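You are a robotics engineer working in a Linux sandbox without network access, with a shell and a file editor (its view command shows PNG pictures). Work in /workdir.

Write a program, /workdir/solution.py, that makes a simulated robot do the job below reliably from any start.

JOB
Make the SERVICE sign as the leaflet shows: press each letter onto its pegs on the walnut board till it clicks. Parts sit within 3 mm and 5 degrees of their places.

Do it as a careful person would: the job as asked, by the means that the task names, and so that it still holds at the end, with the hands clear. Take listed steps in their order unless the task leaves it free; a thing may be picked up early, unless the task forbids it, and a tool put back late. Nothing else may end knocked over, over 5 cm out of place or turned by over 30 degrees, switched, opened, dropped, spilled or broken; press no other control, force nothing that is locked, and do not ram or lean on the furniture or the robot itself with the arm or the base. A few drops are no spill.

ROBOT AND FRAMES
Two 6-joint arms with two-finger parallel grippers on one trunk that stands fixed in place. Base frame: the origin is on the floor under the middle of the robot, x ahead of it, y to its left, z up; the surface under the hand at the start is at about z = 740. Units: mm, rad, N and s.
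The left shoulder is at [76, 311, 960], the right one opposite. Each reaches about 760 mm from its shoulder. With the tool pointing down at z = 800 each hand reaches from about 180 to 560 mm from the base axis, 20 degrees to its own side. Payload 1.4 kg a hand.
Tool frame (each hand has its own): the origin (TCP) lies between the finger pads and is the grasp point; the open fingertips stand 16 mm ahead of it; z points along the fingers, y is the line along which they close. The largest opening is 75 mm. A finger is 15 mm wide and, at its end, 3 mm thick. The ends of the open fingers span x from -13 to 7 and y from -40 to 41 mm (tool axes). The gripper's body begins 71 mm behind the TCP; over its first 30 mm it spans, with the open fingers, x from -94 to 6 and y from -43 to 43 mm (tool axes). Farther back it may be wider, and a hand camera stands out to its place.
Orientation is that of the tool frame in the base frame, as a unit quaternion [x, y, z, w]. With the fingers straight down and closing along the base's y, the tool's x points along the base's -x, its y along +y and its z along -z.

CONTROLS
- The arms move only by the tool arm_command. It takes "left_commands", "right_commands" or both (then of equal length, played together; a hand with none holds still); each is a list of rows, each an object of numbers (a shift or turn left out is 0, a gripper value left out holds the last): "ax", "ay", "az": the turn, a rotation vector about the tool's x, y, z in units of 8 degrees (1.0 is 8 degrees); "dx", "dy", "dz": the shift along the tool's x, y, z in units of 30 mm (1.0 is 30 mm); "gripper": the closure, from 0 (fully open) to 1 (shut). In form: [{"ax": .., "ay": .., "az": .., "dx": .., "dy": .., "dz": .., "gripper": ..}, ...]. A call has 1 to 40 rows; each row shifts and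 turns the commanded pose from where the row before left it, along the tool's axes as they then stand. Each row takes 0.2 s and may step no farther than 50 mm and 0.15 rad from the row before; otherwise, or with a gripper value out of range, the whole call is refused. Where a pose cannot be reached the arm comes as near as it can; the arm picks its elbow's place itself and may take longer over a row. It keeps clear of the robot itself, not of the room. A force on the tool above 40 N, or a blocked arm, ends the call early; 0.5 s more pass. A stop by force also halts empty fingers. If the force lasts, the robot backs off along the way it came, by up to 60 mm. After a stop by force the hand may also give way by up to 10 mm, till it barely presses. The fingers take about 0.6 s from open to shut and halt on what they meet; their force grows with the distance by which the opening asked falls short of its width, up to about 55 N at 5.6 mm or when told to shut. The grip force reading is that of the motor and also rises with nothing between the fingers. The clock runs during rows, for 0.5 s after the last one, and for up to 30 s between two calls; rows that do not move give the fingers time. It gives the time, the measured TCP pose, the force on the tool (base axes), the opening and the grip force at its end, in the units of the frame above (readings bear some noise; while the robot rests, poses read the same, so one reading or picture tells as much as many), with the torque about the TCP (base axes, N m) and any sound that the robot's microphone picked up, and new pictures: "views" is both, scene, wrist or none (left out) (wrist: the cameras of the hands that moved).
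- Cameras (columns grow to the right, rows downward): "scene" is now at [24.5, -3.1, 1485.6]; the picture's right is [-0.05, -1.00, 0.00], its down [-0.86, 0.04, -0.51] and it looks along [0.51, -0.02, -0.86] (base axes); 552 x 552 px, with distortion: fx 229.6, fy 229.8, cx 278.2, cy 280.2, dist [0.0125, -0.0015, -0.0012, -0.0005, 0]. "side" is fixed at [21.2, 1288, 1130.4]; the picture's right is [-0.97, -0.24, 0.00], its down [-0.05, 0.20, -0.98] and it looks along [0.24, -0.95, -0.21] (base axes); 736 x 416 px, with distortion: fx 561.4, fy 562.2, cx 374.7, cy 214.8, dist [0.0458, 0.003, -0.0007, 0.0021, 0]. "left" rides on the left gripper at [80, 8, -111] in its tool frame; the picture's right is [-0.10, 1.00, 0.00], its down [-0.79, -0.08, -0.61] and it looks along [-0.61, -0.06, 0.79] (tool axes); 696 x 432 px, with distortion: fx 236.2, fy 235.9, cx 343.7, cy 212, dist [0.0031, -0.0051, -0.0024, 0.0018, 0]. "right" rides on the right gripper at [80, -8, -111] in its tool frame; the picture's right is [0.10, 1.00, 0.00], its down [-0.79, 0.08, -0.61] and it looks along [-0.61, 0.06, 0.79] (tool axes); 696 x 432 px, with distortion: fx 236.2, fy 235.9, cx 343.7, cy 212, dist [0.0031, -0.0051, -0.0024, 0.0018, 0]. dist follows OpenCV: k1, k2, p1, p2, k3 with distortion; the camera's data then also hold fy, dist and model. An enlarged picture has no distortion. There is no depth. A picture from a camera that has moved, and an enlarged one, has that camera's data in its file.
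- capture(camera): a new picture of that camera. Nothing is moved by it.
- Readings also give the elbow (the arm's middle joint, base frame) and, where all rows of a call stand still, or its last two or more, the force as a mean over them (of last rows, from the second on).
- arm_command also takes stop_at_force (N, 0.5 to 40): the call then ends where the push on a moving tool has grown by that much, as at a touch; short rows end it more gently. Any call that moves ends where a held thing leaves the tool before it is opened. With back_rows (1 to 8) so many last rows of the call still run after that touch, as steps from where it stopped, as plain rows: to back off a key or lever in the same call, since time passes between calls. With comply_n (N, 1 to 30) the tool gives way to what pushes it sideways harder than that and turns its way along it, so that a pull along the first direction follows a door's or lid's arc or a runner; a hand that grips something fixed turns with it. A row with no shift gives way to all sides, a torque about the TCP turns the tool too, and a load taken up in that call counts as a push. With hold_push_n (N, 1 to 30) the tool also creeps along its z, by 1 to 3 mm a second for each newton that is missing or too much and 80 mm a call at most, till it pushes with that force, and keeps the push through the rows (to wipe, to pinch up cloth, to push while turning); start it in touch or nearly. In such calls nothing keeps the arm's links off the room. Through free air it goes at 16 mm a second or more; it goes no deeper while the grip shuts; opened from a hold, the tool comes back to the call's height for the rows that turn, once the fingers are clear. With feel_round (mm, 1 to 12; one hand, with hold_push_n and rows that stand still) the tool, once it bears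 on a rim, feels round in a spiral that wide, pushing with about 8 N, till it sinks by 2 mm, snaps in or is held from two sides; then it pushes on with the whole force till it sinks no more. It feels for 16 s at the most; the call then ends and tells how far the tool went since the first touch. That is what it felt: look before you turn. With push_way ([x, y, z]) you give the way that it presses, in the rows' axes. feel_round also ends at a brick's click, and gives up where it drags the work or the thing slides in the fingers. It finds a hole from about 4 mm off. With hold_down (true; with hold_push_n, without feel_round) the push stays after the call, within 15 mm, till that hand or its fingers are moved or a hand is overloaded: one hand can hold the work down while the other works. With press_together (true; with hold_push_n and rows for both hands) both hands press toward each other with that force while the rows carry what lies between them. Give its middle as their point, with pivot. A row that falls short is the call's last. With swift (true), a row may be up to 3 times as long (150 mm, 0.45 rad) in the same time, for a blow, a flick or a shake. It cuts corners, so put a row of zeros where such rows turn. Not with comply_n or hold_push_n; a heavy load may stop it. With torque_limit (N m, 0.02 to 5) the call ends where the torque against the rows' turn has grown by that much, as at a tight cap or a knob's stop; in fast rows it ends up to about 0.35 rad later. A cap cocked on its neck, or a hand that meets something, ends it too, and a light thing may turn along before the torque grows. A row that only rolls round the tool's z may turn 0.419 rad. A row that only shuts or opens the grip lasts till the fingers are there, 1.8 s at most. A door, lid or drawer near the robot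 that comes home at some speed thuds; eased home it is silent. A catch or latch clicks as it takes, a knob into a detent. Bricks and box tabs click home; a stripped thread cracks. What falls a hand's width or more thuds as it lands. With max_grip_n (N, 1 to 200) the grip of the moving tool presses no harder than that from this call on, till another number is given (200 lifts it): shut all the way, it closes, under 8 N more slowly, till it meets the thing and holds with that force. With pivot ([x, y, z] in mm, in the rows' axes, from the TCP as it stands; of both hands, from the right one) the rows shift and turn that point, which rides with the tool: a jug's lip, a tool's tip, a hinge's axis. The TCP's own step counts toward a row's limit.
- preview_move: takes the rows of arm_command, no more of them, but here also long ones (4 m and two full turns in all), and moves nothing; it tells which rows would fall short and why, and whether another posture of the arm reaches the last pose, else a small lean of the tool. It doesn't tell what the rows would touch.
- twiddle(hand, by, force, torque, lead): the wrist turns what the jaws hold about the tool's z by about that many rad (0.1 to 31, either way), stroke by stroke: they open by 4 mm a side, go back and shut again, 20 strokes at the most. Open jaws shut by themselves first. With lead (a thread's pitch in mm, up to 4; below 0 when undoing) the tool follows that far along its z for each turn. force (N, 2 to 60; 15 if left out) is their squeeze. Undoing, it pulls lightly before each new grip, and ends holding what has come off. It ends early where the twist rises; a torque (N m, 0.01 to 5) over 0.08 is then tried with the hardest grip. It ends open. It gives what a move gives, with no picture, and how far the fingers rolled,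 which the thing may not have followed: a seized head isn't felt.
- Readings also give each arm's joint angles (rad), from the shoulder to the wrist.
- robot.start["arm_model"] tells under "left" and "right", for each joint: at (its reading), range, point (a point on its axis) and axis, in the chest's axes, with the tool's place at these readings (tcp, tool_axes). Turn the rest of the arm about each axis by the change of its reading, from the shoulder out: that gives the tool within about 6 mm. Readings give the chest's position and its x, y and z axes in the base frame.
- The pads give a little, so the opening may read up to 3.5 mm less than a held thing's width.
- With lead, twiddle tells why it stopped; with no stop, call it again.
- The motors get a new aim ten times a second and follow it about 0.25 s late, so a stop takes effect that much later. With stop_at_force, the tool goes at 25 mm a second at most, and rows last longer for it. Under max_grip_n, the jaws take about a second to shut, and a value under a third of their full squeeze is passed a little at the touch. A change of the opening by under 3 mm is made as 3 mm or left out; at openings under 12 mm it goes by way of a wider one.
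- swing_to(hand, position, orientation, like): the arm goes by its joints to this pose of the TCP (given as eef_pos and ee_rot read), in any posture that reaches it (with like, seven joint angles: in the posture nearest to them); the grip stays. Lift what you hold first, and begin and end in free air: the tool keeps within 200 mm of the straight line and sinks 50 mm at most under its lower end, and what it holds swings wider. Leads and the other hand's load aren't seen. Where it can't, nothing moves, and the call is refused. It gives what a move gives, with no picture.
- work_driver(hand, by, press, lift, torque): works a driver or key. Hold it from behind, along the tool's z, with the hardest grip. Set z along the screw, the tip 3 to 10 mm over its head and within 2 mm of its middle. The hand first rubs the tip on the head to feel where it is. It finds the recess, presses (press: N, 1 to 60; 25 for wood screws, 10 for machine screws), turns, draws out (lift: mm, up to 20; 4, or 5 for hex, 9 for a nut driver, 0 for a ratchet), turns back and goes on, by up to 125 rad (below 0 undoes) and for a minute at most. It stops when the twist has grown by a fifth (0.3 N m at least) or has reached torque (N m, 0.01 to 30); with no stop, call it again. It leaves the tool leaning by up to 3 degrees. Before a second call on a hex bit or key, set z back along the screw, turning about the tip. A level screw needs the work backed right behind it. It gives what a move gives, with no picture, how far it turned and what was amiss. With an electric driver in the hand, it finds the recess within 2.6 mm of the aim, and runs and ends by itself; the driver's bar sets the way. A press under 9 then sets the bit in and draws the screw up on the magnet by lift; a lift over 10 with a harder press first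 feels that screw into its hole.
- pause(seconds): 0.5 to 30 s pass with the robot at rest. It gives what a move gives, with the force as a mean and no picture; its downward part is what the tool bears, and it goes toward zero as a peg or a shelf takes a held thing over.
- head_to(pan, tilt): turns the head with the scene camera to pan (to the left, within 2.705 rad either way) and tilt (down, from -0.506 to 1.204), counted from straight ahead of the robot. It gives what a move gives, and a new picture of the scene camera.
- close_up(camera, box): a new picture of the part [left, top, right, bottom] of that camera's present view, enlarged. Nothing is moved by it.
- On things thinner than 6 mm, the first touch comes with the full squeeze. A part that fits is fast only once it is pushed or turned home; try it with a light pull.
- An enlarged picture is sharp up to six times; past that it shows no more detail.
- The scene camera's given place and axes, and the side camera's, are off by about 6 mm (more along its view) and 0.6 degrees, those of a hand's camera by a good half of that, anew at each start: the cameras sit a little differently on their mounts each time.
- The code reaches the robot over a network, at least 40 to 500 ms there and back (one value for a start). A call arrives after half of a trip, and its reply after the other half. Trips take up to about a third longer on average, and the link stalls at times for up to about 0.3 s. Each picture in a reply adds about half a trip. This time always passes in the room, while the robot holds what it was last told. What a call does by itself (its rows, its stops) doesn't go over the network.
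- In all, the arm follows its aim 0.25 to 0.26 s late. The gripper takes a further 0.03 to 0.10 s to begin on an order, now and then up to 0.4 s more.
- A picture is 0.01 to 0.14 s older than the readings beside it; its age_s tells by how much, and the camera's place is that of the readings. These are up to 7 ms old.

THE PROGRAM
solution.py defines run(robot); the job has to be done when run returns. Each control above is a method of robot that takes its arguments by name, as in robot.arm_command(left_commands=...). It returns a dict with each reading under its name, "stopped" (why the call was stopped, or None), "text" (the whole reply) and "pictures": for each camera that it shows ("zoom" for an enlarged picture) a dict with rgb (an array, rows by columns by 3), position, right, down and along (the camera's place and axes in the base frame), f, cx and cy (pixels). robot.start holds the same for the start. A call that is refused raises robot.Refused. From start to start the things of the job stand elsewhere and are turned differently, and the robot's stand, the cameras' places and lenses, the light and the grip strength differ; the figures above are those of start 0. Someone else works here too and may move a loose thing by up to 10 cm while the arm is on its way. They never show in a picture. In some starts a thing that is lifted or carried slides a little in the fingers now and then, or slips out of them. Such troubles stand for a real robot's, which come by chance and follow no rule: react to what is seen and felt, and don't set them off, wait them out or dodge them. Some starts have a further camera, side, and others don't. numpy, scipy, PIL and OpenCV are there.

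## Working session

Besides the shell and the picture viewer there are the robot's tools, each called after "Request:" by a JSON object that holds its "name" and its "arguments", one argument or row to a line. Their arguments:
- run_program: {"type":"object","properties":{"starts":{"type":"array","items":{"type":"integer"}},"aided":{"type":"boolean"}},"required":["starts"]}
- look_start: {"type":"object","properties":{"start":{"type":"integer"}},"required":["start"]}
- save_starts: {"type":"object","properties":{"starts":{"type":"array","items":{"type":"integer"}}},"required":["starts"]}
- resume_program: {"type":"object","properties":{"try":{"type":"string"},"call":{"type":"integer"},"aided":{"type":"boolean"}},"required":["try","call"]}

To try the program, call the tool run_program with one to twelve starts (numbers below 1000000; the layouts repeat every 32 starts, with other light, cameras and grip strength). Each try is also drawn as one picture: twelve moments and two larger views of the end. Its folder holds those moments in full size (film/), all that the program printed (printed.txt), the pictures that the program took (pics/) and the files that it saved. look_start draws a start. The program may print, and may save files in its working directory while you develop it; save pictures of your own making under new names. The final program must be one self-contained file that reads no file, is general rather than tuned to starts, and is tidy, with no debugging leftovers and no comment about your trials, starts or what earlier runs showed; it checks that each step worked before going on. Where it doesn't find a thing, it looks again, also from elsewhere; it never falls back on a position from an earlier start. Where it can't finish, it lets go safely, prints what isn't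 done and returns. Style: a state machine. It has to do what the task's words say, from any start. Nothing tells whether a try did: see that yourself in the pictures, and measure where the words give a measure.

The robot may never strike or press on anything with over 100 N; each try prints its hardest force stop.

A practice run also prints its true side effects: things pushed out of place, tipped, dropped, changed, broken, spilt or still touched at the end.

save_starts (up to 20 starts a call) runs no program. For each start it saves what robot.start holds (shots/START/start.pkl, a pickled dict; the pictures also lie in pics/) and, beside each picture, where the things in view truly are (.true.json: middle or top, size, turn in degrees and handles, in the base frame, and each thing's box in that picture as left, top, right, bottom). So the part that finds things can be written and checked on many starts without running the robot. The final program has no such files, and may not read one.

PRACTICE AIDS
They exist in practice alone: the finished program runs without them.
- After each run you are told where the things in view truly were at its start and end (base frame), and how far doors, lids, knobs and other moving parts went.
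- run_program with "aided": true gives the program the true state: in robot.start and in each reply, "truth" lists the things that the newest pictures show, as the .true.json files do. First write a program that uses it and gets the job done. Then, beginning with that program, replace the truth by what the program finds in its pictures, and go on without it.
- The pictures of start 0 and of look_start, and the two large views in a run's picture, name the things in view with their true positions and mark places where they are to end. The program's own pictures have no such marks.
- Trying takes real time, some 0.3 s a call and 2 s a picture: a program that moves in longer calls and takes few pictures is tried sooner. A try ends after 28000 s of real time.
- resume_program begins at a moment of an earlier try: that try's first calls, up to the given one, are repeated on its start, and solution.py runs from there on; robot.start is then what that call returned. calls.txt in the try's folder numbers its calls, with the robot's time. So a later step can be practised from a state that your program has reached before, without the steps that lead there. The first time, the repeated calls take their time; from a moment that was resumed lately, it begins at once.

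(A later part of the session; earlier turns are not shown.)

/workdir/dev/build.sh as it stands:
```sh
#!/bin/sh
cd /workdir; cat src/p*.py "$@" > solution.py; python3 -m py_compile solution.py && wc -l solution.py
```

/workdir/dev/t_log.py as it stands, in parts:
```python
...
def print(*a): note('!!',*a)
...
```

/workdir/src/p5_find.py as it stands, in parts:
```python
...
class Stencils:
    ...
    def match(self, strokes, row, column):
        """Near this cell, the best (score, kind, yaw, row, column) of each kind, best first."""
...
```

Request:
{"name": "run_program", "arguments": {
  "starts": [156,157,158,159,160,161,162,1019,2011,3003,4027,5007]
}}

```text
start 156: the program ran to its end; ended at 848 s after 575 calls; force stops 0; side effects: none; picture: runs/046_start156/film.png
truly, at the start (base frame, mm): letter s middle [519.0, 431.0, 749.0], turned 178.0 degrees; letter e middle [628.0, 58.0, 749.0], turned -87.0 degrees; letter r middle [630.0, -132.0, 749.0], turned -162.0 degrees; letter v middle [447.0, -519.0, 749.0], turned 12.0 degrees; letter i middle [619.0, -25.0, 747.0], turned 171.0 degrees; letter c middle [430.0, 320.0, 749.0], turned -93.0 degrees; letter e middle [577.0, -367.0, 749.0], turned 158.0 degrees; letter f middle [462.0, -342.0, 749.0], turned -96.0 degrees; letter l middle [615.0, 180.0, 749.0], turned -95.0 degrees
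truly, at the end (base frame, mm): letter s middle [482.0, 157.0, 772.0], turned 90.0 degrees; letter e middle [482.0, -199.0, 772.0], turned -90.0 degrees; letter r middle [482.0, 31.0, 772.0], turned -90.0 degrees; letter v middle [482.0, -38.0, 772.0], turned -90.0 degrees; letter i middle [482.0, -89.0, 772.0], turned -90.0 degrees; letter c middle [482.0, -137.0, 772.0], turned -90.0 degrees; letter e middle [482.0, 94.0, 772.0], turned -90.0 degrees
set_down: right arm: the letter slipped out
Done: the sign reads SERVICE.

start 157: the program ran to its end; ended at 963 s after 631 calls; force stops 0; side effects: none; picture: runs/046_start157/film.png
truly, at the start (base frame, mm): letter s middle [555.0, 310.0, 749.0], turned -137.0 degrees; letter e middle [714.0, 153.0, 749.0], turned 37.0 degrees; letter r middle [371.0, -358.0, 749.0], turned 21.0 degrees; letter v middle [609.0, -410.0, 749.0], turned -163.0 degrees; letter i middle [544.0, 222.0, 747.0], turned -91.0 degrees; letter c middle [385.0, 191.0, 749.0], turned 16.0 degrees; letter e middle [600.0, -547.0, 749.0], turned -146.0 degrees; letter f middle [462.0, -442.0, 749.0], turned -96.0 degrees
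truly, at the end (base frame, mm): letter s middle [482.0, 57.0, 772.0], turned -90.0 degrees; letter e middle [482.0, -299.0, 772.0], turned -90.0 degrees; letter r middle [482.0, -69.0, 772.0], turned -90.0 degrees; letter v middle [482.0, -138.0, 772.0], turned -90.0 degrees; letter i middle [482.0, -189.0, 772.0], turned 90.0 degrees; letter c middle [482.0, -237.0, 772.0], turned -90.0 degrees; letter e middle [482.0, -6.0, 772.0], turned -90.0 degrees; letter f middle [462.0, -442.0, 749.0], turned -96.0 degrees
set_down: left arm: the letter slipped out
set_down: left arm: the letter slipped out
Done: the sign reads SERVICE.

start 158: the program ran to its end; ended at 864 s after 583 calls; force stops 0; side effects: none; picture: runs/046_start158/film.png
truly, at the start (base frame, mm): letter s middle [317.0, 78.0, 749.0], turned 167.0 degrees; letter e middle [590.0, 265.0, 749.0], turned -148.0 degrees; letter r middle [645.0, -336.0, 749.0], turned -73.0 degrees; letter v middle [587.0, -456.0, 749.0], turned -167.0 degrees; letter i middle [570.0, 365.0, 747.0], turned -18.0 degrees; letter c middle [439.0, 373.0, 749.0], turned -29.0 degrees; letter e middle [490.0, -425.0, 749.0], turned 91.0 degrees; letter f middle [462.0, -342.0, 749.0], turned -96.0 degrees
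truly, at the end (base frame, mm): letter s middle [482.0, 157.0, 772.0], turned -90.0 degrees; letter e middle [482.0, -199.0, 772.0], turned -90.0 degrees; letter r middle [482.0, 31.0, 772.0], turned -90.0 degrees; letter v middle [482.0, -38.0, 772.0], turned -90.0 degrees; letter i middle [482.0, -89.0, 772.0], turned -90.0 degrees; letter c middle [482.0, -137.0, 772.0], turned -90.0 degrees; letter e middle [482.0, 94.0, 772.0], turned -90.0 degrees
Done: the sign reads SERVICE.

start 159: the program ran to its end; ended at 599 s after 438 calls; force stops 0; side effects: none; picture: runs/046_start159/film.png
truly, at the start (base frame, mm): letter s middle [538.0, 247.0, 749.0], turned 174.0 degrees; letter e middle [397.0, 292.0, 749.0], turned 5.0 degrees; letter r middle [287.0, -134.0, 749.0], turned 120.0 degrees; letter v middle [403.0, -537.0, 749.0], turned -11.0 degrees; letter i middle [602.0, -107.0, 747.0], turned -60.0 degrees; letter c middle [641.0, 255.0, 749.0], turned -158.0 degrees; letter e middle [601.0, -316.0, 749.0], turned -107.0 degrees; letter f middle [462.0, -392.0, 749.0], turned -96.0 degrees
truly, at the end (base frame, mm): letter s middle [482.0, 107.0, 772.0], turned -90.0 degrees; letter e middle [482.0, 44.0, 772.0], turned -90.0 degrees; letter r middle [482.0, -19.0, 772.0], turned -90.0 degrees; letter v middle [482.0, -88.0, 772.0], turned -90.0 degrees; letter i middle [482.0, -139.0, 772.0], turned 90.0 degrees; letter c middle [482.0, -187.0, 772.0], turned -90.0 degrees; letter e middle [482.0, -249.0, 772.0], turned -91.0 degrees; letter f middle [462.0, -392.0, 749.0], turned -96.0 degrees
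Done: the sign reads SERVICE.

start 160: the program ran to its end; ended at 954 s after 582 calls; force stops 0; side effects: none; picture: runs/046_start160/film.png
truly, at the start (base frame, mm): letter s middle [566.0, 363.0, 749.0], turned -164.0 degrees; letter e middle [455.0, 261.0, 749.0], turned 5.0 degrees; letter r middle [570.0, -74.0, 749.0], turned 17.0 degrees; letter v middle [283.0, -292.0, 749.0], turned -13.0 degrees; letter i middle [214.0, 344.0, 747.0], turned -93.0 degrees; letter c middle [346.0, 279.0, 749.0], turned 119.0 degrees; letter e middle [541.0, -487.0, 749.0], turned 8.0 degrees; letter f middle [412.0, -392.0, 749.0], turned -96.0 degrees; letter l middle [565.0, 130.0, 749.0], turned -95.0 degrees
truly, at the end (base frame, mm): letter s middle [432.0, 107.0, 772.0], turned -89.0 degrees; letter e middle [432.0, -249.0, 772.0], turned -90.0 degrees; letter r middle [432.0, -19.0, 772.0], turned -90.0 degrees; letter v middle [432.0, -88.0, 772.0], turned -90.0 degrees; letter i middle [432.0, -139.0, 772.0], turned -90.0 degrees; letter c middle [432.0, -186.0, 772.0], turned -91.0 degrees; letter e middle [432.0, 44.0, 772.0], turned -90.0 degrees; letter f middle [412.0, -392.0, 749.0], turned -96.0 degrees
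align: left arm: the letter slipped out
align: right arm: the letter slipped out
Done: the sign reads SERVICE.

start 161: the program ran to its end; ended at 861 s after 516 calls; force stops 0; side effects: none; picture: runs/046_start161/film.png
truly, at the start (base frame, mm): letter s middle [589.0, -81.0, 749.0], turned 102.0 degrees; letter e middle [352.0, 163.0, 749.0], turned -84.0 degrees; letter r middle [408.0, -602.0, 749.0], turned -110.0 degrees; letter v middle [579.0, -279.0, 749.0], turned -111.0 degrees; letter i middle [289.0, -119.0, 747.0], turned 108.0 degrees; letter c middle [518.0, 339.0, 749.0], turned -102.0 degrees; letter e middle [318.0, -209.0, 749.0], turned 100.0 degrees; letter f middle [412.0, -492.0, 749.0], turned -96.0 degrees; letter l middle [565.0, 30.0, 749.0], turned -95.0 degrees
truly, at the end (base frame, mm): letter s middle [432.0, 7.0, 772.0], turned -90.0 degrees; letter e middle [432.0, -56.0, 772.0], turned -90.0 degrees; letter r middle [432.0, -119.0, 772.0], turned -90.0 degrees; letter v middle [432.0, -188.0, 772.0], turned -90.0 degrees; letter i middle [432.0, -239.0, 772.0], turned -90.0 degrees; letter c middle [432.0, -287.0, 772.0], turned -91.0 degrees; letter e middle [432.0, -349.0, 772.0], turned -90.0 degrees; letter f middle [412.0, -492.0, 749.0], turned -96.0 degrees
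grasp: left arm: the letter slipped out
grasp: right arm: the letter slipped out
Done: the sign reads SERVICE.

start 162: the program ran to its end; ended at 828 s after 510 calls; force stops 0; side effects: none; picture: runs/046_start162/film.png
truly, at the start (base frame, mm): letter s middle [252.0, 208.0, 749.0], turned 173.0 degrees; letter e middle [317.0, 104.0, 749.0], turned 100.0 degrees; letter r middle [563.0, -269.0, 749.0], turned -59.0 degrees; letter v middle [681.0, -401.0, 749.0], turned 46.0 degrees; letter i middle [705.0, 225.0, 747.0], turned 105.0 degrees; letter c middle [518.0, 453.0, 749.0], turned 71.0 degrees; letter e middle [395.0, -430.0, 749.0], turned 40.0 degrees; letter f middle [412.0, -342.0, 749.0], turned -96.0 degrees; letter l middle [565.0, 180.0, 749.0], turned -95.0 degrees
truly, at the end (base frame, mm): letter s middle [432.0, 157.0, 772.0], turned -89.0 degrees; letter e middle [432.0, 94.0, 772.0], turned -90.0 degrees; letter r middle [432.0, 31.0, 772.0], turned -90.0 degrees; letter v middle [432.0, -38.0, 772.0], turned -90.0 degrees; letter i middle [432.0, -89.0, 772.0], turned -90.0 degrees; letter c middle [432.0, -137.0, 772.0], turned -91.0 degrees; letter e middle [432.0, -199.0, 772.0], turned -90.0 degrees; letter f middle [412.0, -342.0, 749.0], turned -96.0 degrees
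Done: the sign reads SERVICE.

start 1019: the program ran to its end; ended at 934 s after 512 calls; force stops 0; side effects: none; picture: runs/046_start1019/film.png
truly, at the start (base frame, mm): letter s middle [506.0, 264.0, 749.0], turned 1.0 degrees; letter e middle [572.0, 473.0, 749.0], turned -55.0 degrees; letter r middle [337.0, -234.0, 749.0], turned -177.0 degrees; letter v middle [346.0, -528.0, 749.0], turned -143.0 degrees; letter i middle [504.0, 358.0, 747.0], turned -162.0 degrees; letter c middle [383.0, 123.0, 749.0], turned 77.0 degrees; letter e middle [753.0, -476.0, 749.0], turned -53.0 degrees; letter f middle [512.0, -392.0, 749.0], turned -96.0 degrees
truly, at the end (base frame, mm): letter s middle [532.0, 107.0, 772.0], turned 90.0 degrees; letter e middle [532.0, 44.0, 772.0], turned -89.0 degrees; letter r middle [532.0, -19.0, 772.0], turned -90.0 degrees; letter v middle [532.0, -88.0, 772.0], turned -90.0 degrees; letter i middle [532.0, -139.0, 772.0], turned -90.0 degrees; letter c middle [532.0, -187.0, 772.0], turned -90.0 degrees; letter e middle [532.0, -249.0, 772.0], turned -90.0 degrees
Done: the sign reads SERVICE.

start 2011: the program ran to its end; ended at 787 s after 509 calls; force stops 0; side effects: none; picture: runs/046_start2011/film.png
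truly, at the start (base frame, mm): letter s middle [506.0, 264.0, 749.0], turned 1.0 degrees; letter e middle [572.0, 473.0, 749.0], turned -55.0 degrees; letter r middle [337.0, -234.0, 749.0], turned -177.0 degrees; letter v middle [346.0, -528.0, 749.0], turned -143.0 degrees; letter i middle [504.0, 358.0, 747.0], turned -162.0 degrees; letter c middle [383.0, 123.0, 749.0], turned 77.0 degrees; letter e middle [753.0, -476.0, 749.0], turned -53.0 degrees; letter f middle [512.0, -392.0, 749.0], turned -96.0 degrees
truly, at the end (base frame, mm): letter s middle [532.0, 107.0, 772.0], turned 90.0 degrees; letter e middle [532.0, 44.0, 772.0], turned -91.0 degrees; letter r middle [532.0, -19.0, 772.0], turned -90.0 degrees; letter v middle [532.0, -88.0, 772.0], turned -90.0 degrees; letter i middle [532.0, -139.0, 772.0], turned -91.0 degrees; letter c middle [532.0, -187.0, 772.0], turned -90.0 degrees; letter e middle [532.0, -249.0, 772.0], turned -90.0 degrees
approach: the V is not where it was
Done: the sign reads SERVICE.

start 3003: the program ran to its end; ended at 742 s after 543 calls; force stops 0; side effects: none; picture: runs/046_start3003/film.png
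truly, at the start (base frame, mm): letter s middle [506.0, 264.0, 749.0], turned 1.0 degrees; letter e middle [572.0, 473.0, 749.0], turned -55.0 degrees; letter r middle [337.0, -234.0, 749.0], turned -177.0 degrees; letter v middle [346.0, -528.0, 749.0], turned -143.0 degrees; letter i middle [504.0, 358.0, 747.0], turned -162.0 degrees; letter c middle [383.0, 123.0, 749.0], turned 77.0 degrees; letter e middle [753.0, -476.0, 749.0], turned -53.0 degrees; letter f middle [512.0, -392.0, 749.0], turned -96.0 degrees
truly, at the end (base frame, mm): letter s middle [532.0, 107.0, 772.0], turned 90.0 degrees; letter e middle [532.0, 44.0, 772.0], turned -90.0 degrees; letter r middle [532.0, -19.0, 772.0], turned -90.0 degrees; letter v middle [532.0, -88.0, 772.0], turned -89.0 degrees; letter i middle [532.0, -139.0, 772.0], turned -90.0 degrees; letter c middle [532.0, -187.0, 772.0], turned -90.0 degrees; letter e middle [532.0, -249.0, 772.0], turned -90.0 degrees
insert: the V does not go onto its pegs
Done: the sign reads SERVICE.

start 4027: the program ran to its end; ended at 833 s after 516 calls; force stops 0; side effects: none; picture: runs/046_start4027/film.png
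truly, at the start (base frame, mm): letter s middle [506.0, 264.0, 749.0], turned 1.0 degrees; letter e middle [572.0, 473.0, 749.0], turned -55.0 degrees; letter r middle [337.0, -234.0, 749.0], turned -177.0 degrees; letter v middle [346.0, -528.0, 749.0], turned -143.0 degrees; letter i middle [504.0, 358.0, 747.0], turned -162.0 degrees; letter c middle [383.0, 123.0, 749.0], turned 77.0 degrees; letter e middle [753.0, -476.0, 749.0], turned -53.0 degrees; letter f middle [512.0, -392.0, 749.0], turned -96.0 degrees
truly, at the end (base frame, mm): letter s middle [532.0, 107.0, 772.0], turned 90.0 degrees; letter e middle [532.0, 44.0, 772.0], turned -90.0 degrees; letter r middle [532.0, -19.0, 772.0], turned -90.0 degrees; letter v middle [532.0, -88.0, 772.0], turned -89.0 degrees; letter i middle [532.0, -139.0, 772.0], turned -90.0 degrees; letter c middle [532.0, -187.0, 772.0], turned -90.0 degrees; letter e middle [532.0, -249.0, 772.0], turned -90.0 degrees
Done: the sign reads SERVICE.

start 5007: the program ran to its end; ended at 759 s after 462 calls; force stops 0; side effects: none; picture: runs/046_start5007/film.png
truly, at the start (base frame, mm): letter s middle [615.0, 171.0, 749.0], turned 91.0 degrees; letter e middle [365.0, 207.0, 749.0], turned -19.0 degrees; letter r middle [260.0, -290.0, 749.0], turned 3.0 degrees; letter v middle [385.0, -572.0, 749.0], turned -62.0 degrees; letter i middle [600.0, -79.0, 747.0], turned 115.0 degrees; letter c middle [449.0, 316.0, 749.0], turned 52.0 degrees; letter e middle [585.0, -188.0, 749.0], turned 37.0 degrees; letter f middle [412.0, -442.0, 749.0], turned -96.0 degrees
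truly, at the end (base frame, mm): letter s middle [432.0, 57.0, 772.0], turned 90.0 degrees; letter e middle [432.0, -6.0, 772.0], turned -90.0 degrees; letter r middle [432.0, -69.0, 772.0], turned -90.0 degrees; letter v middle [432.0, -138.0, 772.0], turned -90.0 degrees; letter i middle [432.0, -189.0, 772.0], turned 91.0 degrees; letter c middle [432.0, -237.0, 772.0], turned -90.0 degrees; letter e middle [432.0, -299.0, 772.0], turned -90.0 degrees; letter f middle [412.0, -442.0, 749.0], turned -96.0 degrees
approach: the lying I is not where it was
Done: the sign reads SERVICE.
```

```bash
cd /workdir; python3 - <<'EOF'
import glob,re
from collections import Counter
C=Counter()
for d in sorted(glob.glob('runs/03[678]*')+glob.glob('runs/04[34]*')):
    n=0;kind=None
    for l in open(d+'/notes.txt'):
        m=re.match(r'\[(\d+) \d+s\] +(.*)',l)
        if not m: continue
        x=m.group(2)
        if x.startswith('PLAN'): kind=x.split()[1]; n=0; plan=x; first=m.group(1)
        if x.startswith('letter vs home'): n+=1
        if (x.startswith('INSPECT') or x.startswith('!!')) and n:
            C[kind,n]+=1
            if n>2: print(d[5:],first,m.group(1),n,plan[:150],'|',x[:60])
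            n=0
print(sorted(C.items()))
EOF
ls runs/046_start3003/pics | wc -l; grep -c . runs/046_start3003/calls.txt
```

```text
036_start101 423 466 3 PLAN C [310.21  28.91 759.  ] 1.01 right Grip(x=-17.5, y=0, degrees=0, width=14, style='snug', gap=9.0) True 0 None | INSPECT C [-0.02 -0.42  0.67  0.48 -0.05 -0.02] False
036_start102 301 364 4 PLAN I [365.97 359.13 759.  ] 2.18 left Grip(x=0, y=0, degrees=0, width=14, style='snug', gap=9.0) True 20 None | INSPECT I [ 0.05 -0.67  1.27 -0.26 -0.83  0.01] False
036_start106 310 355 3 PLAN I [310.69 335.43 759.  ] 1.1 left Grip(x=0, y=0, degrees=0, width=14, style='snug', gap=9.0) True 10 None | INSPECT I [ 0.31  0.34 -0.2   0.67  0.23 -0.06] False
036_start106 368 416 3 PLAN C [447.36 349.92 759.  ] 1.49 left Grip(x=-17.5, y=0, degrees=0, width=14, style='snug', gap=9.0) True 20 None | INSPECT C [-0.07 -0.15  0.77  0.52  0.15  0.21] False
036_start108 429 467 3 PLAN I [280.66  59.2  759.  ] 1.0 right Grip(x=0, y=0, degrees=0, width=14, style='snug', gap=9.0) True 0 None | INSPECT I [ 0.23 -0.02  0.65 -0.08  0.36 -0.03] False
036_start123 113 157 3 PLAN R [ 339.48 -234.8   759.  ] 3.47 right Grip(x=-0.8, y=13, degrees=0, width=47.4, style='snug', gap=9.0) True 28 None | INSPECT R [-0.45  0.34  0.62  0.15  0.12  0.01] False
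036_start123 293 336 3 PLAN I [340.4  -31.62 759.  ] 1.11 right Grip(x=0, y=0, degrees=0, width=14, style='snug', gap=9.0) True 10 None | INSPECT I [-0.36  0.18  0.89  0.02  0.57 -0.48] False
036_start91 59 108 3 PLAN E [578.4  483.09 759.  ] 1.49 left Grip(x=-2, y=0, degrees=0, width=40, style='snug', gap=9.0) True 20 None | INSPECT E [ 0.14  0.52  0.27  0.37  0.   -0.1 ] False
036_start91 340 383 3 PLAN I [371.35  -0.17 759.  ] 1.11 right Grip(x=0, y=0, degrees=0, width=14, style='snug', gap=9.0) True 10 None | INSPECT I [-0.13 -0.18  1.08 -0.03  0.42 -0.28] False
037_start111 393 436 3 PLAN I [279.7    0.15 759.  ] 1.0 right Grip(x=0, y=0, degrees=0, width=14, style='snug', gap=9.0) True 0 None | INSPECT I [ 0.16 -0.12  0.78 -0.05  0.52  0.16] False
037_start112 365 409 3 PLAN I [275.22 -19.38 759.  ] 1.02 right Grip(x=0, y=0, degrees=0, width=14, style='snug', gap=9.0) True 0 None | INSPECT I [-0.11 -0.33  0.74  0.13  0.7  -0.17] False
037_start115 22 68 3 PLAN S [566.72 420.4  759.  ] 1.14 left Grip(x=0.3, y=-15, degrees=32, width=46, style='snug', gap=9.0) True 10 None | INSPECT S [-0.2   0.53  0.35  0.44  0.25  0.1 ] False
037_start115 333 386 3 PLAN I [513.86 360.73 759.  ] 1.08 left Grip(x=0, y=0, degrees=0, width=14, style='snug', gap=9.0) True 10 None | INSPECT I [ 0.51  0.82 -0.45  0.67  0.18  0.53] False
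037_start117 23 69 3 PLAN S [495.03 533.13 759.  ] 1.02 left Grip(x=0.3, y=-15, degrees=32, width=46, style='snug', gap=9.0) True 0 None | INSPECT S [-0.53 -0.16  0.19  0.68 -0.02  0.17] False
037_start119 331 390 4 PLAN I [310.86 119.95 759.  ] 1.04 right Grip(x=0, y=0, degrees=0, width=14, style='snug', gap=9.0) True 0 None | INSPECT I [ 0.2   0.19  0.84 -0.09  0.46 -0.03] False
037_start187 22 62 3 PLAN S [513.16 263.97 759.  ] 1.06 left Grip(x=0.3, y=-15, degrees=32, width=46, style='snug', gap=9.0) True 10 None | INSPECT S [-0.09  0.04  0.11  0.55  0.26 -0.09] False
037_start187 119 169 3 PLAN R [ 343.83 -232.56  759.  ] 3.45 right Grip(x=-0.8, y=13, degrees=0, width=47.4, style='snug', gap=9.0) True 28 None | INSPECT R [0.25 0.86 0.38 0.2  0.16 0.02] False
038_start83 187 233 3 PLAN V [ 300.81 -314.06  759.  ] 1.06 right Grip(x=16.8, y=24, degrees=-14.7, width=14, style='snug', gap=4.5) True 10 None | INSPECT V [-0.03  0.06  0.56  0.07  0.55 -0.06] False
038_start85 22 73 3 PLAN S [489.82 536.84 759.  ] 1.02 left Grip(x=0.3, y=-15, degrees=32, width=46, style='snug', gap=9.0) True 0 None | INSPECT S [-0.26 -0.04  0.81  0.45  0.23  0.18] False
038_start85 308 391 5 PLAN I [343.84 420.67 759.  ] 1.52 left Grip(x=0, y=0, degrees=0, width=14, style='snug', gap=9.0) True 20 None | INSPECT I [ 0.49  1.3  -0.41  0.67  0.26  0.59] False
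043_start10 364 410 3 PLAN C [453.8  352.09 759.  ] 1.49 left Grip(x=-17.5, y=0, degrees=0, width=14, style='snug', gap=9.0) True 20 None | INSPECT C [ 0.39  0.63  0.59  0.61  0.25 -0.04] False
043_start114 185 236 3 PLAN V [ 545.45 -350.63  759.  ] 1.07 right Grip(x=-16.8, y=24, degrees=14.7, width=14, style='snug', gap=4.5) True 10 None | !! insert: right arm: it fell short
043_start122 270 332 4 PLAN R [469.85 532.02 759.  ] 1.06 left Grip(x=-0.8, y=13, degrees=0, width=47.4, style='snug', gap=9.0) True 10 None | INSPECT R [ 0.01 -0.04  0.76  0.09  0.26  0.06] False
043_start125 22 69 3 PLAN S [565.4  303.52 759.  ] 1.08 left Grip(x=0.3, y=-15, degrees=32, width=46, style='snug', gap=9.0) True 10 None | INSPECT S [ 0.03 -0.07  0.45  0.4   0.22  0.17] False
043_start129 223 264 3 PLAN I [ 294.16 -125.53  759.  ] 1.0 right Grip(x=0, y=0, degrees=0, width=14, style='snug', gap=9.0) True 0 None | INSPECT I [ 0.24  0.3   0.83 -0.01  0.56 -0.13] False
043_start130 246 297 3 PLAN V [ 550.49 -329.88  759.  ] 1.12 right Grip(x=-16.8, y=24, degrees=14.7, width=14, style='snug', gap=4.5) True 10 None | INSPECT V [0.39 0.08 0.57 0.12 0.54 0.35] False
043_start130 362 414 3 PLAN I [517.  332.4 759. ] 1.48 left Grip(x=0, y=0, degrees=0, width=14, style='snug', gap=9.0) True 20 None | INSPECT I [ 0.09  1.69 -0.75  0.77  0.35  0.22] False
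043_start130 518 565 3 PLAN E [ 400.42 -480.07  759.  ] 1.0 right Grip(x=-2, y=0, degrees=0, width=40, style='snug', gap=9.0) True 0 None | INSPECT E [-0.05  0.03  0.6   0.21  0.01  0.13] False
044_start137 22 70 3 PLAN S [305.21 204.45 758.4 ] 1.0 left Grip(x=0.3, y=-15, degrees=32, width=46, style='snug', gap=9.0) True 0 None | INSPECT S [ 0.17 -0.65  1.31  0.08 -0.05  0.2 ] False
044_start138 242 293 3 PLAN V [ 599.55 -389.63  758.4 ] 1.55 right Grip(x=-16.8, y=24, degrees=14.7, width=14, style='snug', gap=4.5) True 20 None | INSPECT V [-0.01  0.8   0.29  0.34 -0.09 -0.37] False
044_start139 168 218 3 PLAN R [ 550.67 -450.68  758.4 ] 1.06 right Grip(x=-0.8, y=13, degrees=0, width=47.4, style='snug', gap=9.0) True 0 None | INSPECT R [-0.33 -0.13  1.06 -0.06 -0.28  0.11] False
[(('C', 2), 48), (('C', 3), 3), (('E', 2), 98), (('E', 3), 2), (('I', 2), 40), (('I', 3), 9), (('I', 4), 2), (('I', 5), 1), (('R', 2), 48), (('R', 3), 3), (('R', 4), 1), (('S', 2), 45), (('S', 3), 6), (('V', 2), 48), (('V', 3), 4)]
162
543
```

```bash
cd /workdir; dev/build.sh dev/t_log.py
```

```text
2182 solution.py
```

Request:
{"name": "run_program", "arguments": {
  "starts": [3003,153]
}}

```text
start 3003: the program ran to its end; ended at 887 s after 654 calls; force stops 0; side effects: none; picture: runs/047_start3003/film.png
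truly, at the start (base frame, mm): letter s middle [506.0, 264.0, 749.0], turned 1.0 degrees; letter e middle [572.0, 473.0, 749.0], turned -55.0 degrees; letter r middle [337.0, -234.0, 749.0], turned -177.0 degrees; letter v middle [346.0, -528.0, 749.0], turned -143.0 degrees; letter i middle [504.0, 358.0, 747.0], turned -162.0 degrees; letter c middle [383.0, 123.0, 749.0], turned 77.0 degrees; letter e middle [753.0, -476.0, 749.0], turned -53.0 degrees; letter f middle [512.0, -392.0, 749.0], turned -96.0 degrees
truly, at the end (base frame, mm): letter s middle [532.0, 107.0, 772.0], turned 90.0 degrees; letter e middle [532.0, 44.0, 772.0], turned -90.0 degrees; letter r middle [532.0, -19.0, 772.0], turned -90.0 degrees; letter v middle [532.0, -88.0, 772.0], turned -91.0 degrees; letter i middle [532.0, -139.0, 772.0], turned -90.0 degrees; letter c middle [532.0, -187.0, 772.0], turned -91.0 degrees; letter e middle [532.0, -249.0, 772.0], turned -91.0 degrees
placed 7 fast 7

start 153: the program ran to its end; ended at 780 s after 521 calls; force stops 0; side effects: none; picture: runs/047_start153/film.png
truly, at the start (base frame, mm): letter s middle [545.0, 457.0, 749.0], turned 76.0 degrees; letter e middle [297.0, 240.0, 749.0], turned 30.0 degrees; letter r middle [294.0, -460.0, 749.0], turned -171.0 degrees; letter v middle [584.0, -529.0, 749.0], turned 78.0 degrees; letter i middle [532.0, 238.0, 747.0], turned 38.0 degrees; letter c middle [276.0, 86.0, 749.0], turned 14.0 degrees; letter e middle [287.0, -343.0, 749.0], turned -24.0 degrees; letter f middle [412.0, -392.0, 749.0], turned -96.0 degrees
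truly, at the end (base frame, mm): letter s middle [432.0, 107.0, 772.0], turned 90.0 degrees; letter e middle [432.0, -249.0, 772.0], turned -90.0 degrees; letter r middle [432.0, -19.0, 772.0], turned -90.0 degrees; letter v middle [432.0, -88.0, 772.0], turned -90.0 degrees; letter i middle [432.0, -139.0, 772.0], turned -90.0 degrees; letter c middle [432.0, -187.0, 772.0], turned -90.0 degrees; letter e middle [432.0, 44.0, 772.0], turned -90.0 degrees; letter f middle [412.0, -392.0, 749.0], turned -96.0 degrees
placed 7 fast 7
```

```bash
cd /workdir; cp final_b.py solution.py; python3 dev/summ.py 047
```

```text
047_start153 Sl p Er p Rr p Vr> Vr p il> <259 grasp: lying I is not where it was> il> il Il> Ir p Cr <400 grasp: right arm: SLIP> Cr p El> Er p END7 521c 780s
047_start3003 Sl p El p Rr <178 align: right arm: SLIP> bRr tip Rr p Vr p il> il Il> Ir p Cl> Cr p drag Er> Er p END7 654c 886s
```

```bash
cd /workdir; cmp solution.py final_b.py && echo "final file in place"; python3 - <<'EOF'
import glob,os,re
for run in ('046_start3003','045_start153'):
    L=[l.split() for l in open(f'runs/{run}/calls.txt')]
    pic=[(int(l[0]),l[3]) for l in L if l[3] in('close_up','capture','head_to')]
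    files=[f for f in sorted(glob.glob(f'runs/{run}/pics/*.png'),key=lambda f:int(os.path.basename(f).split('_')[0])) if not os.path.basename(f).startswith('000_')]
    print(run,len(pic),len(files))
    print([(n,os.path.basename(f)[:3]) for (n,k),f in zip(pic,files) if 140<n<340])
EOF
```

```text
final file in place
046_start3003 77 77
[(159, '188'), (161, '190'), (164, '193'), (181, '212'), (184, '215'), (196, '228'), (199, '231'), (219, '253'), (222, '256'), (234, '268'), (255, '291'), (258, '295'), (261, '298'), (273, '310'), (287, '325'), (290, '328'), (315, '355'), (317, '357'), (328, '369')]
045_start153 102 102
[(144, '171'), (147, '174'), (160, '188'), (177, '206'), (179, '209'), (182, '212'), (196, '227'), (212, '245'), (216, '249'), (232, '266'), (235, '269'), (248, '283'), (252, '287'), (266, '302'), (269, '305'), (279, '316'), (295, '333'), (298, '336'), (301, '340'), (311, '350'), (320, '360'), (332, '372'), (334, '374')]
```

```bash
cd /workdir && cmp solution.py final_b.py && echo same && wc -l solution.py && ls runs | tail -5 && sed -n 1,80p solution.py
```

```text
same
2099 solution.py
046_start3003
046_start4027
046_start5007
047_start153
047_start3003
"""Make the SERVICE sign: press the seven letters onto their pegs, from left to right.

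The head camera maps the table. Each letter is then measured with a hand camera, gripped, carried
over its pegs, lined up with the board in one picture, pressed till it clicks and inspected.

The states of Job run in this order:
    once:             survey, calibrate
    for each letter:  choose, approach, grasp, align, insert, inspect, press, inspect
    once:             review, finish
Other states come in between where they are needed:
    set_down, drag       for a letter that no hand can take straight to its place
    turn_over, tip_over  for one that does not lie face up
    search               for one that is not seen
    revisit              for one that may have come loose
    recover, unload      after a step that went wrong

Lengths are in mm. Angles are in rad, except for pitches and where they pass through radians().
"""
from collections import Counter
from copy import copy
from dataclasses import dataclass, replace
from functools import cached_property
from itertools import islice, product

import cv2
import numpy as np
from numpy import radians
from scipy.ndimage import gaussian_filter1d
from scipy.spatial.transform import Rotation

TABLE_Z = 740.0
UP = np.array([0.0, 0.0, 1.0])
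DOWN = np.diag([-1.0, 1.0, -1.0])  # a tool that points down, with its camera towards the robot
SIDES = {'left': 1, 'right': -1}


class Setback(Exception):
    """A step did not work out as it should."""


# ---------------------------------------------------------------- rigid motions

def pose(rotation=np.eye(3), position=(0, 0, 0)):
    rotation, position = np.asarray(rotation), np.asarray(position)
    out = np.zeros(np.broadcast_shapes(rotation.shape[:-2], position.shape[:-1]) + (4, 4))
    out[..., :3, :3], out[..., :3, 3], out[..., 3, 3] = rotation, position, 1
    return out


def shift(x=0, y=0, z=0):
    return pose(position=(x, y, z))


def raised(frame, height, way=UP):
    return shift(*way * height / way[2]) @ frame


def about(axis, angle):
    """Rotation matrices about the x, y or z axis (0, 1, 2)."""
    i, j = (axis + 1) % 3, (axis + 2) % 3
    out = np.zeros(np.shape(angle) + (3, 3))
    out[..., axis, axis] = 1
    out[..., i, i] = out[..., j, j] = np.cos(angle)
    out[..., j, i], out[..., i, j] = np.sin(angle), -np.sin(angle)
    return out


def turn(vector):
    return cv2.Rodrigues(np.asarray(vector, float))[0]


def turn_vector(rotation):
    return Rotation.from_matrix(rotation).as_rotvec()


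def inverse(frame):
    back = np.swapaxes(frame[..., :3, :3], -1, -2)
    return pose(back, -(back @ frame[..., :3, 3:])[..., 0])
```

```bash
cd /workdir && ls runs/046_start3003/pics | sed -n 1,200p | tr '\n' ' ' ; echo; cat runs/046_start3003/printed.txt | head -50; echo ----; cat runs/045_start153/printed.txt | head -50
```

```text
000_left.json 000_left.png 000_right.json 000_right.png 000_scene.json 000_scene.png 000_side.json 000_side.png 004_scene.json 004_scene.png 005_zoom.json 005_zoom.png 006_zoom.json 006_zoom.png 007_zoom.json 007_zoom.png 010_zoom.json 010_zoom.png 011_left.json 011_left.png 013_left.json 013_left.png 016_left.json 016_left.png 021_zoom.json 021_zoom.png 022_right.json 022_right.png 024_right.json 024_right.png 027_right.json 027_right.png 032_zoom.json 032_zoom.png 035_zoom.json 035_zoom.png 048_zoom.json 048_zoom.png 050_zoom.json 050_zoom.png 068_zoom.json 068_zoom.png 088_zoom.json 088_zoom.png 091_zoom.json 091_zoom.png 093_zoom.json 093_zoom.png 106_zoom.json 106_zoom.png 108_zoom.json 108_zoom.png 118_zoom.json 118_zoom.png 134_zoom.json 134_zoom.png 138_zoom.json 138_zoom.png 140_zoom.json 140_zoom.png 151_zoom.json 151_zoom.png 154_zoom.json 154_zoom.png 167_zoom.json 167_zoom.png 188_zoom.json 188_zoom.png 190_zoom.json 190_zoom.png 193_zoom.json 193_zoom.png 212_zoom.json 212_zoom.png 215_zoom.json 215_zoom.png 228_zoom.json 228_zoom.png 231_zoom.json 231_zoom.png 253_zoom.json 253_zoom.png 256_zoom.json 256_zoom.png 268_zoom.json 268_zoom.png 291_zoom.json 291_zoom.png 295_zoom.json 295_zoom.png 298_zoom.json 298_zoom.png 310_zoom.json 310_zoom.png 325_zoom.json 325_zoom.png 328_zoom.json 328_zoom.png 355_zoom.json 355_zoom.png 357_zoom.json 357_zoom.png 369_zoom.json 369_zoom.png 384_zoom.json 384_zoom.png 386_zoom.json 386_zoom.png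 398_zoom.json 398_zoom.png 404_zoom.json 404_zoom.png 415_zoom.json 415_zoom.png 432_zoom.json 432_zoom.png 434_zoom.json 434_zoom.png 437_zoom.json 437_zoom.png 448_zoom.json 448_zoom.png 450_zoom.json 450_zoom.png 461_zoom.json 461_zoom.png 478_zoom.json 478_zoom.png 480_zoom.json 480_zoom.png 482_zoom.json 482_zoom.png 511_scene.json 511_scene.png 512_zoom.json 512_zoom.png 513_zoom.json 513_zoom.png 514_zoom.json 514_zoom.png 516_zoom.json 516_zoom.png 518_zoom.json 518_zoom.png 528_zoom.json 528_zoom.png 545_zoom.json 545_zoom.png 547_zoom.json 547_zoom.png 557_zoom.json 557_zoom.png 560_zoom.json 560_zoom.png 574_zoom.json 574_zoom.png 589_zoom.json 589_zoom.png 591_scene.json 591_scene.png 592_zoom.json 592_zoom.png 
insert: the V does not go onto its pegs
Done: the sign reads SERVICE.
----
grasp: right arm: the letter slipped out
insert: the V does not go onto its pegs
set_down: the lying I does not get down to the table
grasp: left arm: the letter slipped out
grasp: left arm: the letter slipped out
grasp: right arm: the letter slipped out
Done: the sign reads SERVICE.
```

```bash
cd /workdir && sed -n 155,260p runs/046_start3003/calls.txt | cut -c1-220
```

```text
155 228.6 s arm_command
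156 229.9 s arm_command
157 231.1 s arm_command
158 232.4 s arm_command
159 232.5 s close_up
160 239.1 s arm_command
161 239.2 s close_up
162 240.7 s arm_command
163 241.5 s arm_command
164 241.6 s close_up
165 242.5 s arm_command
166 243.3 s arm_command
167 244.1 s arm_command
168 244.9 s arm_command
169 245.9 s arm_command
170 246.9 s arm_command
171 247.9 s arm_command
172 248.9 s arm_command
173 249.9 s arm_command
174 250.9 s arm_command
175 251.9 s arm_command
176 252.9 s arm_command
177 254.2 s arm_command
178 255.6 s arm_command
179 256.6 s arm_command
180 261.9 s arm_command
181 262.0 s close_up
182 263.8 s arm_command
183 269.1 s arm_command
184 269.2 s close_up
185 271.2 s arm_command
186 272.2 s arm_command
187 273.2 s arm_command
188 274.2 s arm_command
189 275.2 s arm_command
190 276.2 s arm_command
191 277.2 s arm_command
192 278.4 s arm_command
193 280.6 s arm_command
194 281.6 s arm_command
195 284.7 s arm_command
196 284.8 s close_up
197 286.4 s arm_command
198 287.1 s arm_command
199 287.2 s close_up
200 288.2 s arm_command
201 289.0 s arm_command
202 289.8 s arm_command
203 290.6 s arm_command
204 291.4 s arm_command
205 292.2 s arm_command
206 293.2 s arm_command
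207 294.3 s arm_command
208 295.3 s arm_command
209 296.3 s arm_command
210 297.3 s arm_command
211 298.3 s arm_command
212 299.3 s arm_command
213 300.3 s arm_command
214 301.1 s arm_command
215 301.9 s arm_command
216 303.1 s arm_command
217 304.6 s arm_command
218 308.8 s arm_command
219 308.9 s close_up
220 310.7 s arm_command
221 311.6 s arm_command
222 311.7 s close_up
223 312.8 s arm_command
224 313.9 s arm_command
225 314.9 s arm_command
226 315.9 s arm_command
227 316.9 s arm_command
228 317.9 s arm_command
229 318.9 s arm_command
230 319.7 s arm_command
231 320.9 s arm_command
232 322.7 s arm_command
233 323.7 s arm_command
234 323.8 s close_up
235 325.8 s arm_command
236 326.8 s arm_command
237 327.9 s arm_command
238 328.9 s arm_command
239 329.9 s arm_command
240 330.9 s arm_command
241 331.9 s arm_command
242 332.9 s arm_command
243 333.8 s arm_command
244 334.6 s arm_command
245 335.4 s arm_command
246 336.2 s arm_command
247 337.6 s arm_command
248 338.8 s arm_command
249 340.0 s arm_command
250 342.3 s arm_command
251 343.5 s arm_command
252 344.7 s arm_command
253 345.5 s arm_command
254 347.2 s arm_command
255 347.3 s close_up
256 355.0 s arm_command
257 362.2 s arm_command
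258 362.3 s close_up
259 364.0 s arm_command
260 364.8 s arm_command
```

```bash
cd /workdir && python3 -c "
from PIL import Image, ImageDraw
names=[188,190,193,212,215,228,231,253,256]
W=520
ims=[Image.open(f'runs/046_start3003/pics/{n:03d}_zoom.png').convert('RGB') for n in names]
print([i.size for i in ims])
H=400
sheet=Image.new('RGB',(W*3,H*3))
for k,(n,i) in enumerate(zip(names,ims)):
    i.thumbnail((W,H)); ImageDraw.Draw(i).text((5,5),str(n),fill=(255,255,0)); sheet.paste(i,((k%3)*W,(k//3)*H))
sheet.save('/tmp/v3003.png')
"
```

```text
[(696, 434), (696, 434), (696, 434), (696, 434), (696, 434), (696, 434), (696, 434), (696, 434), (696, 434)]
```

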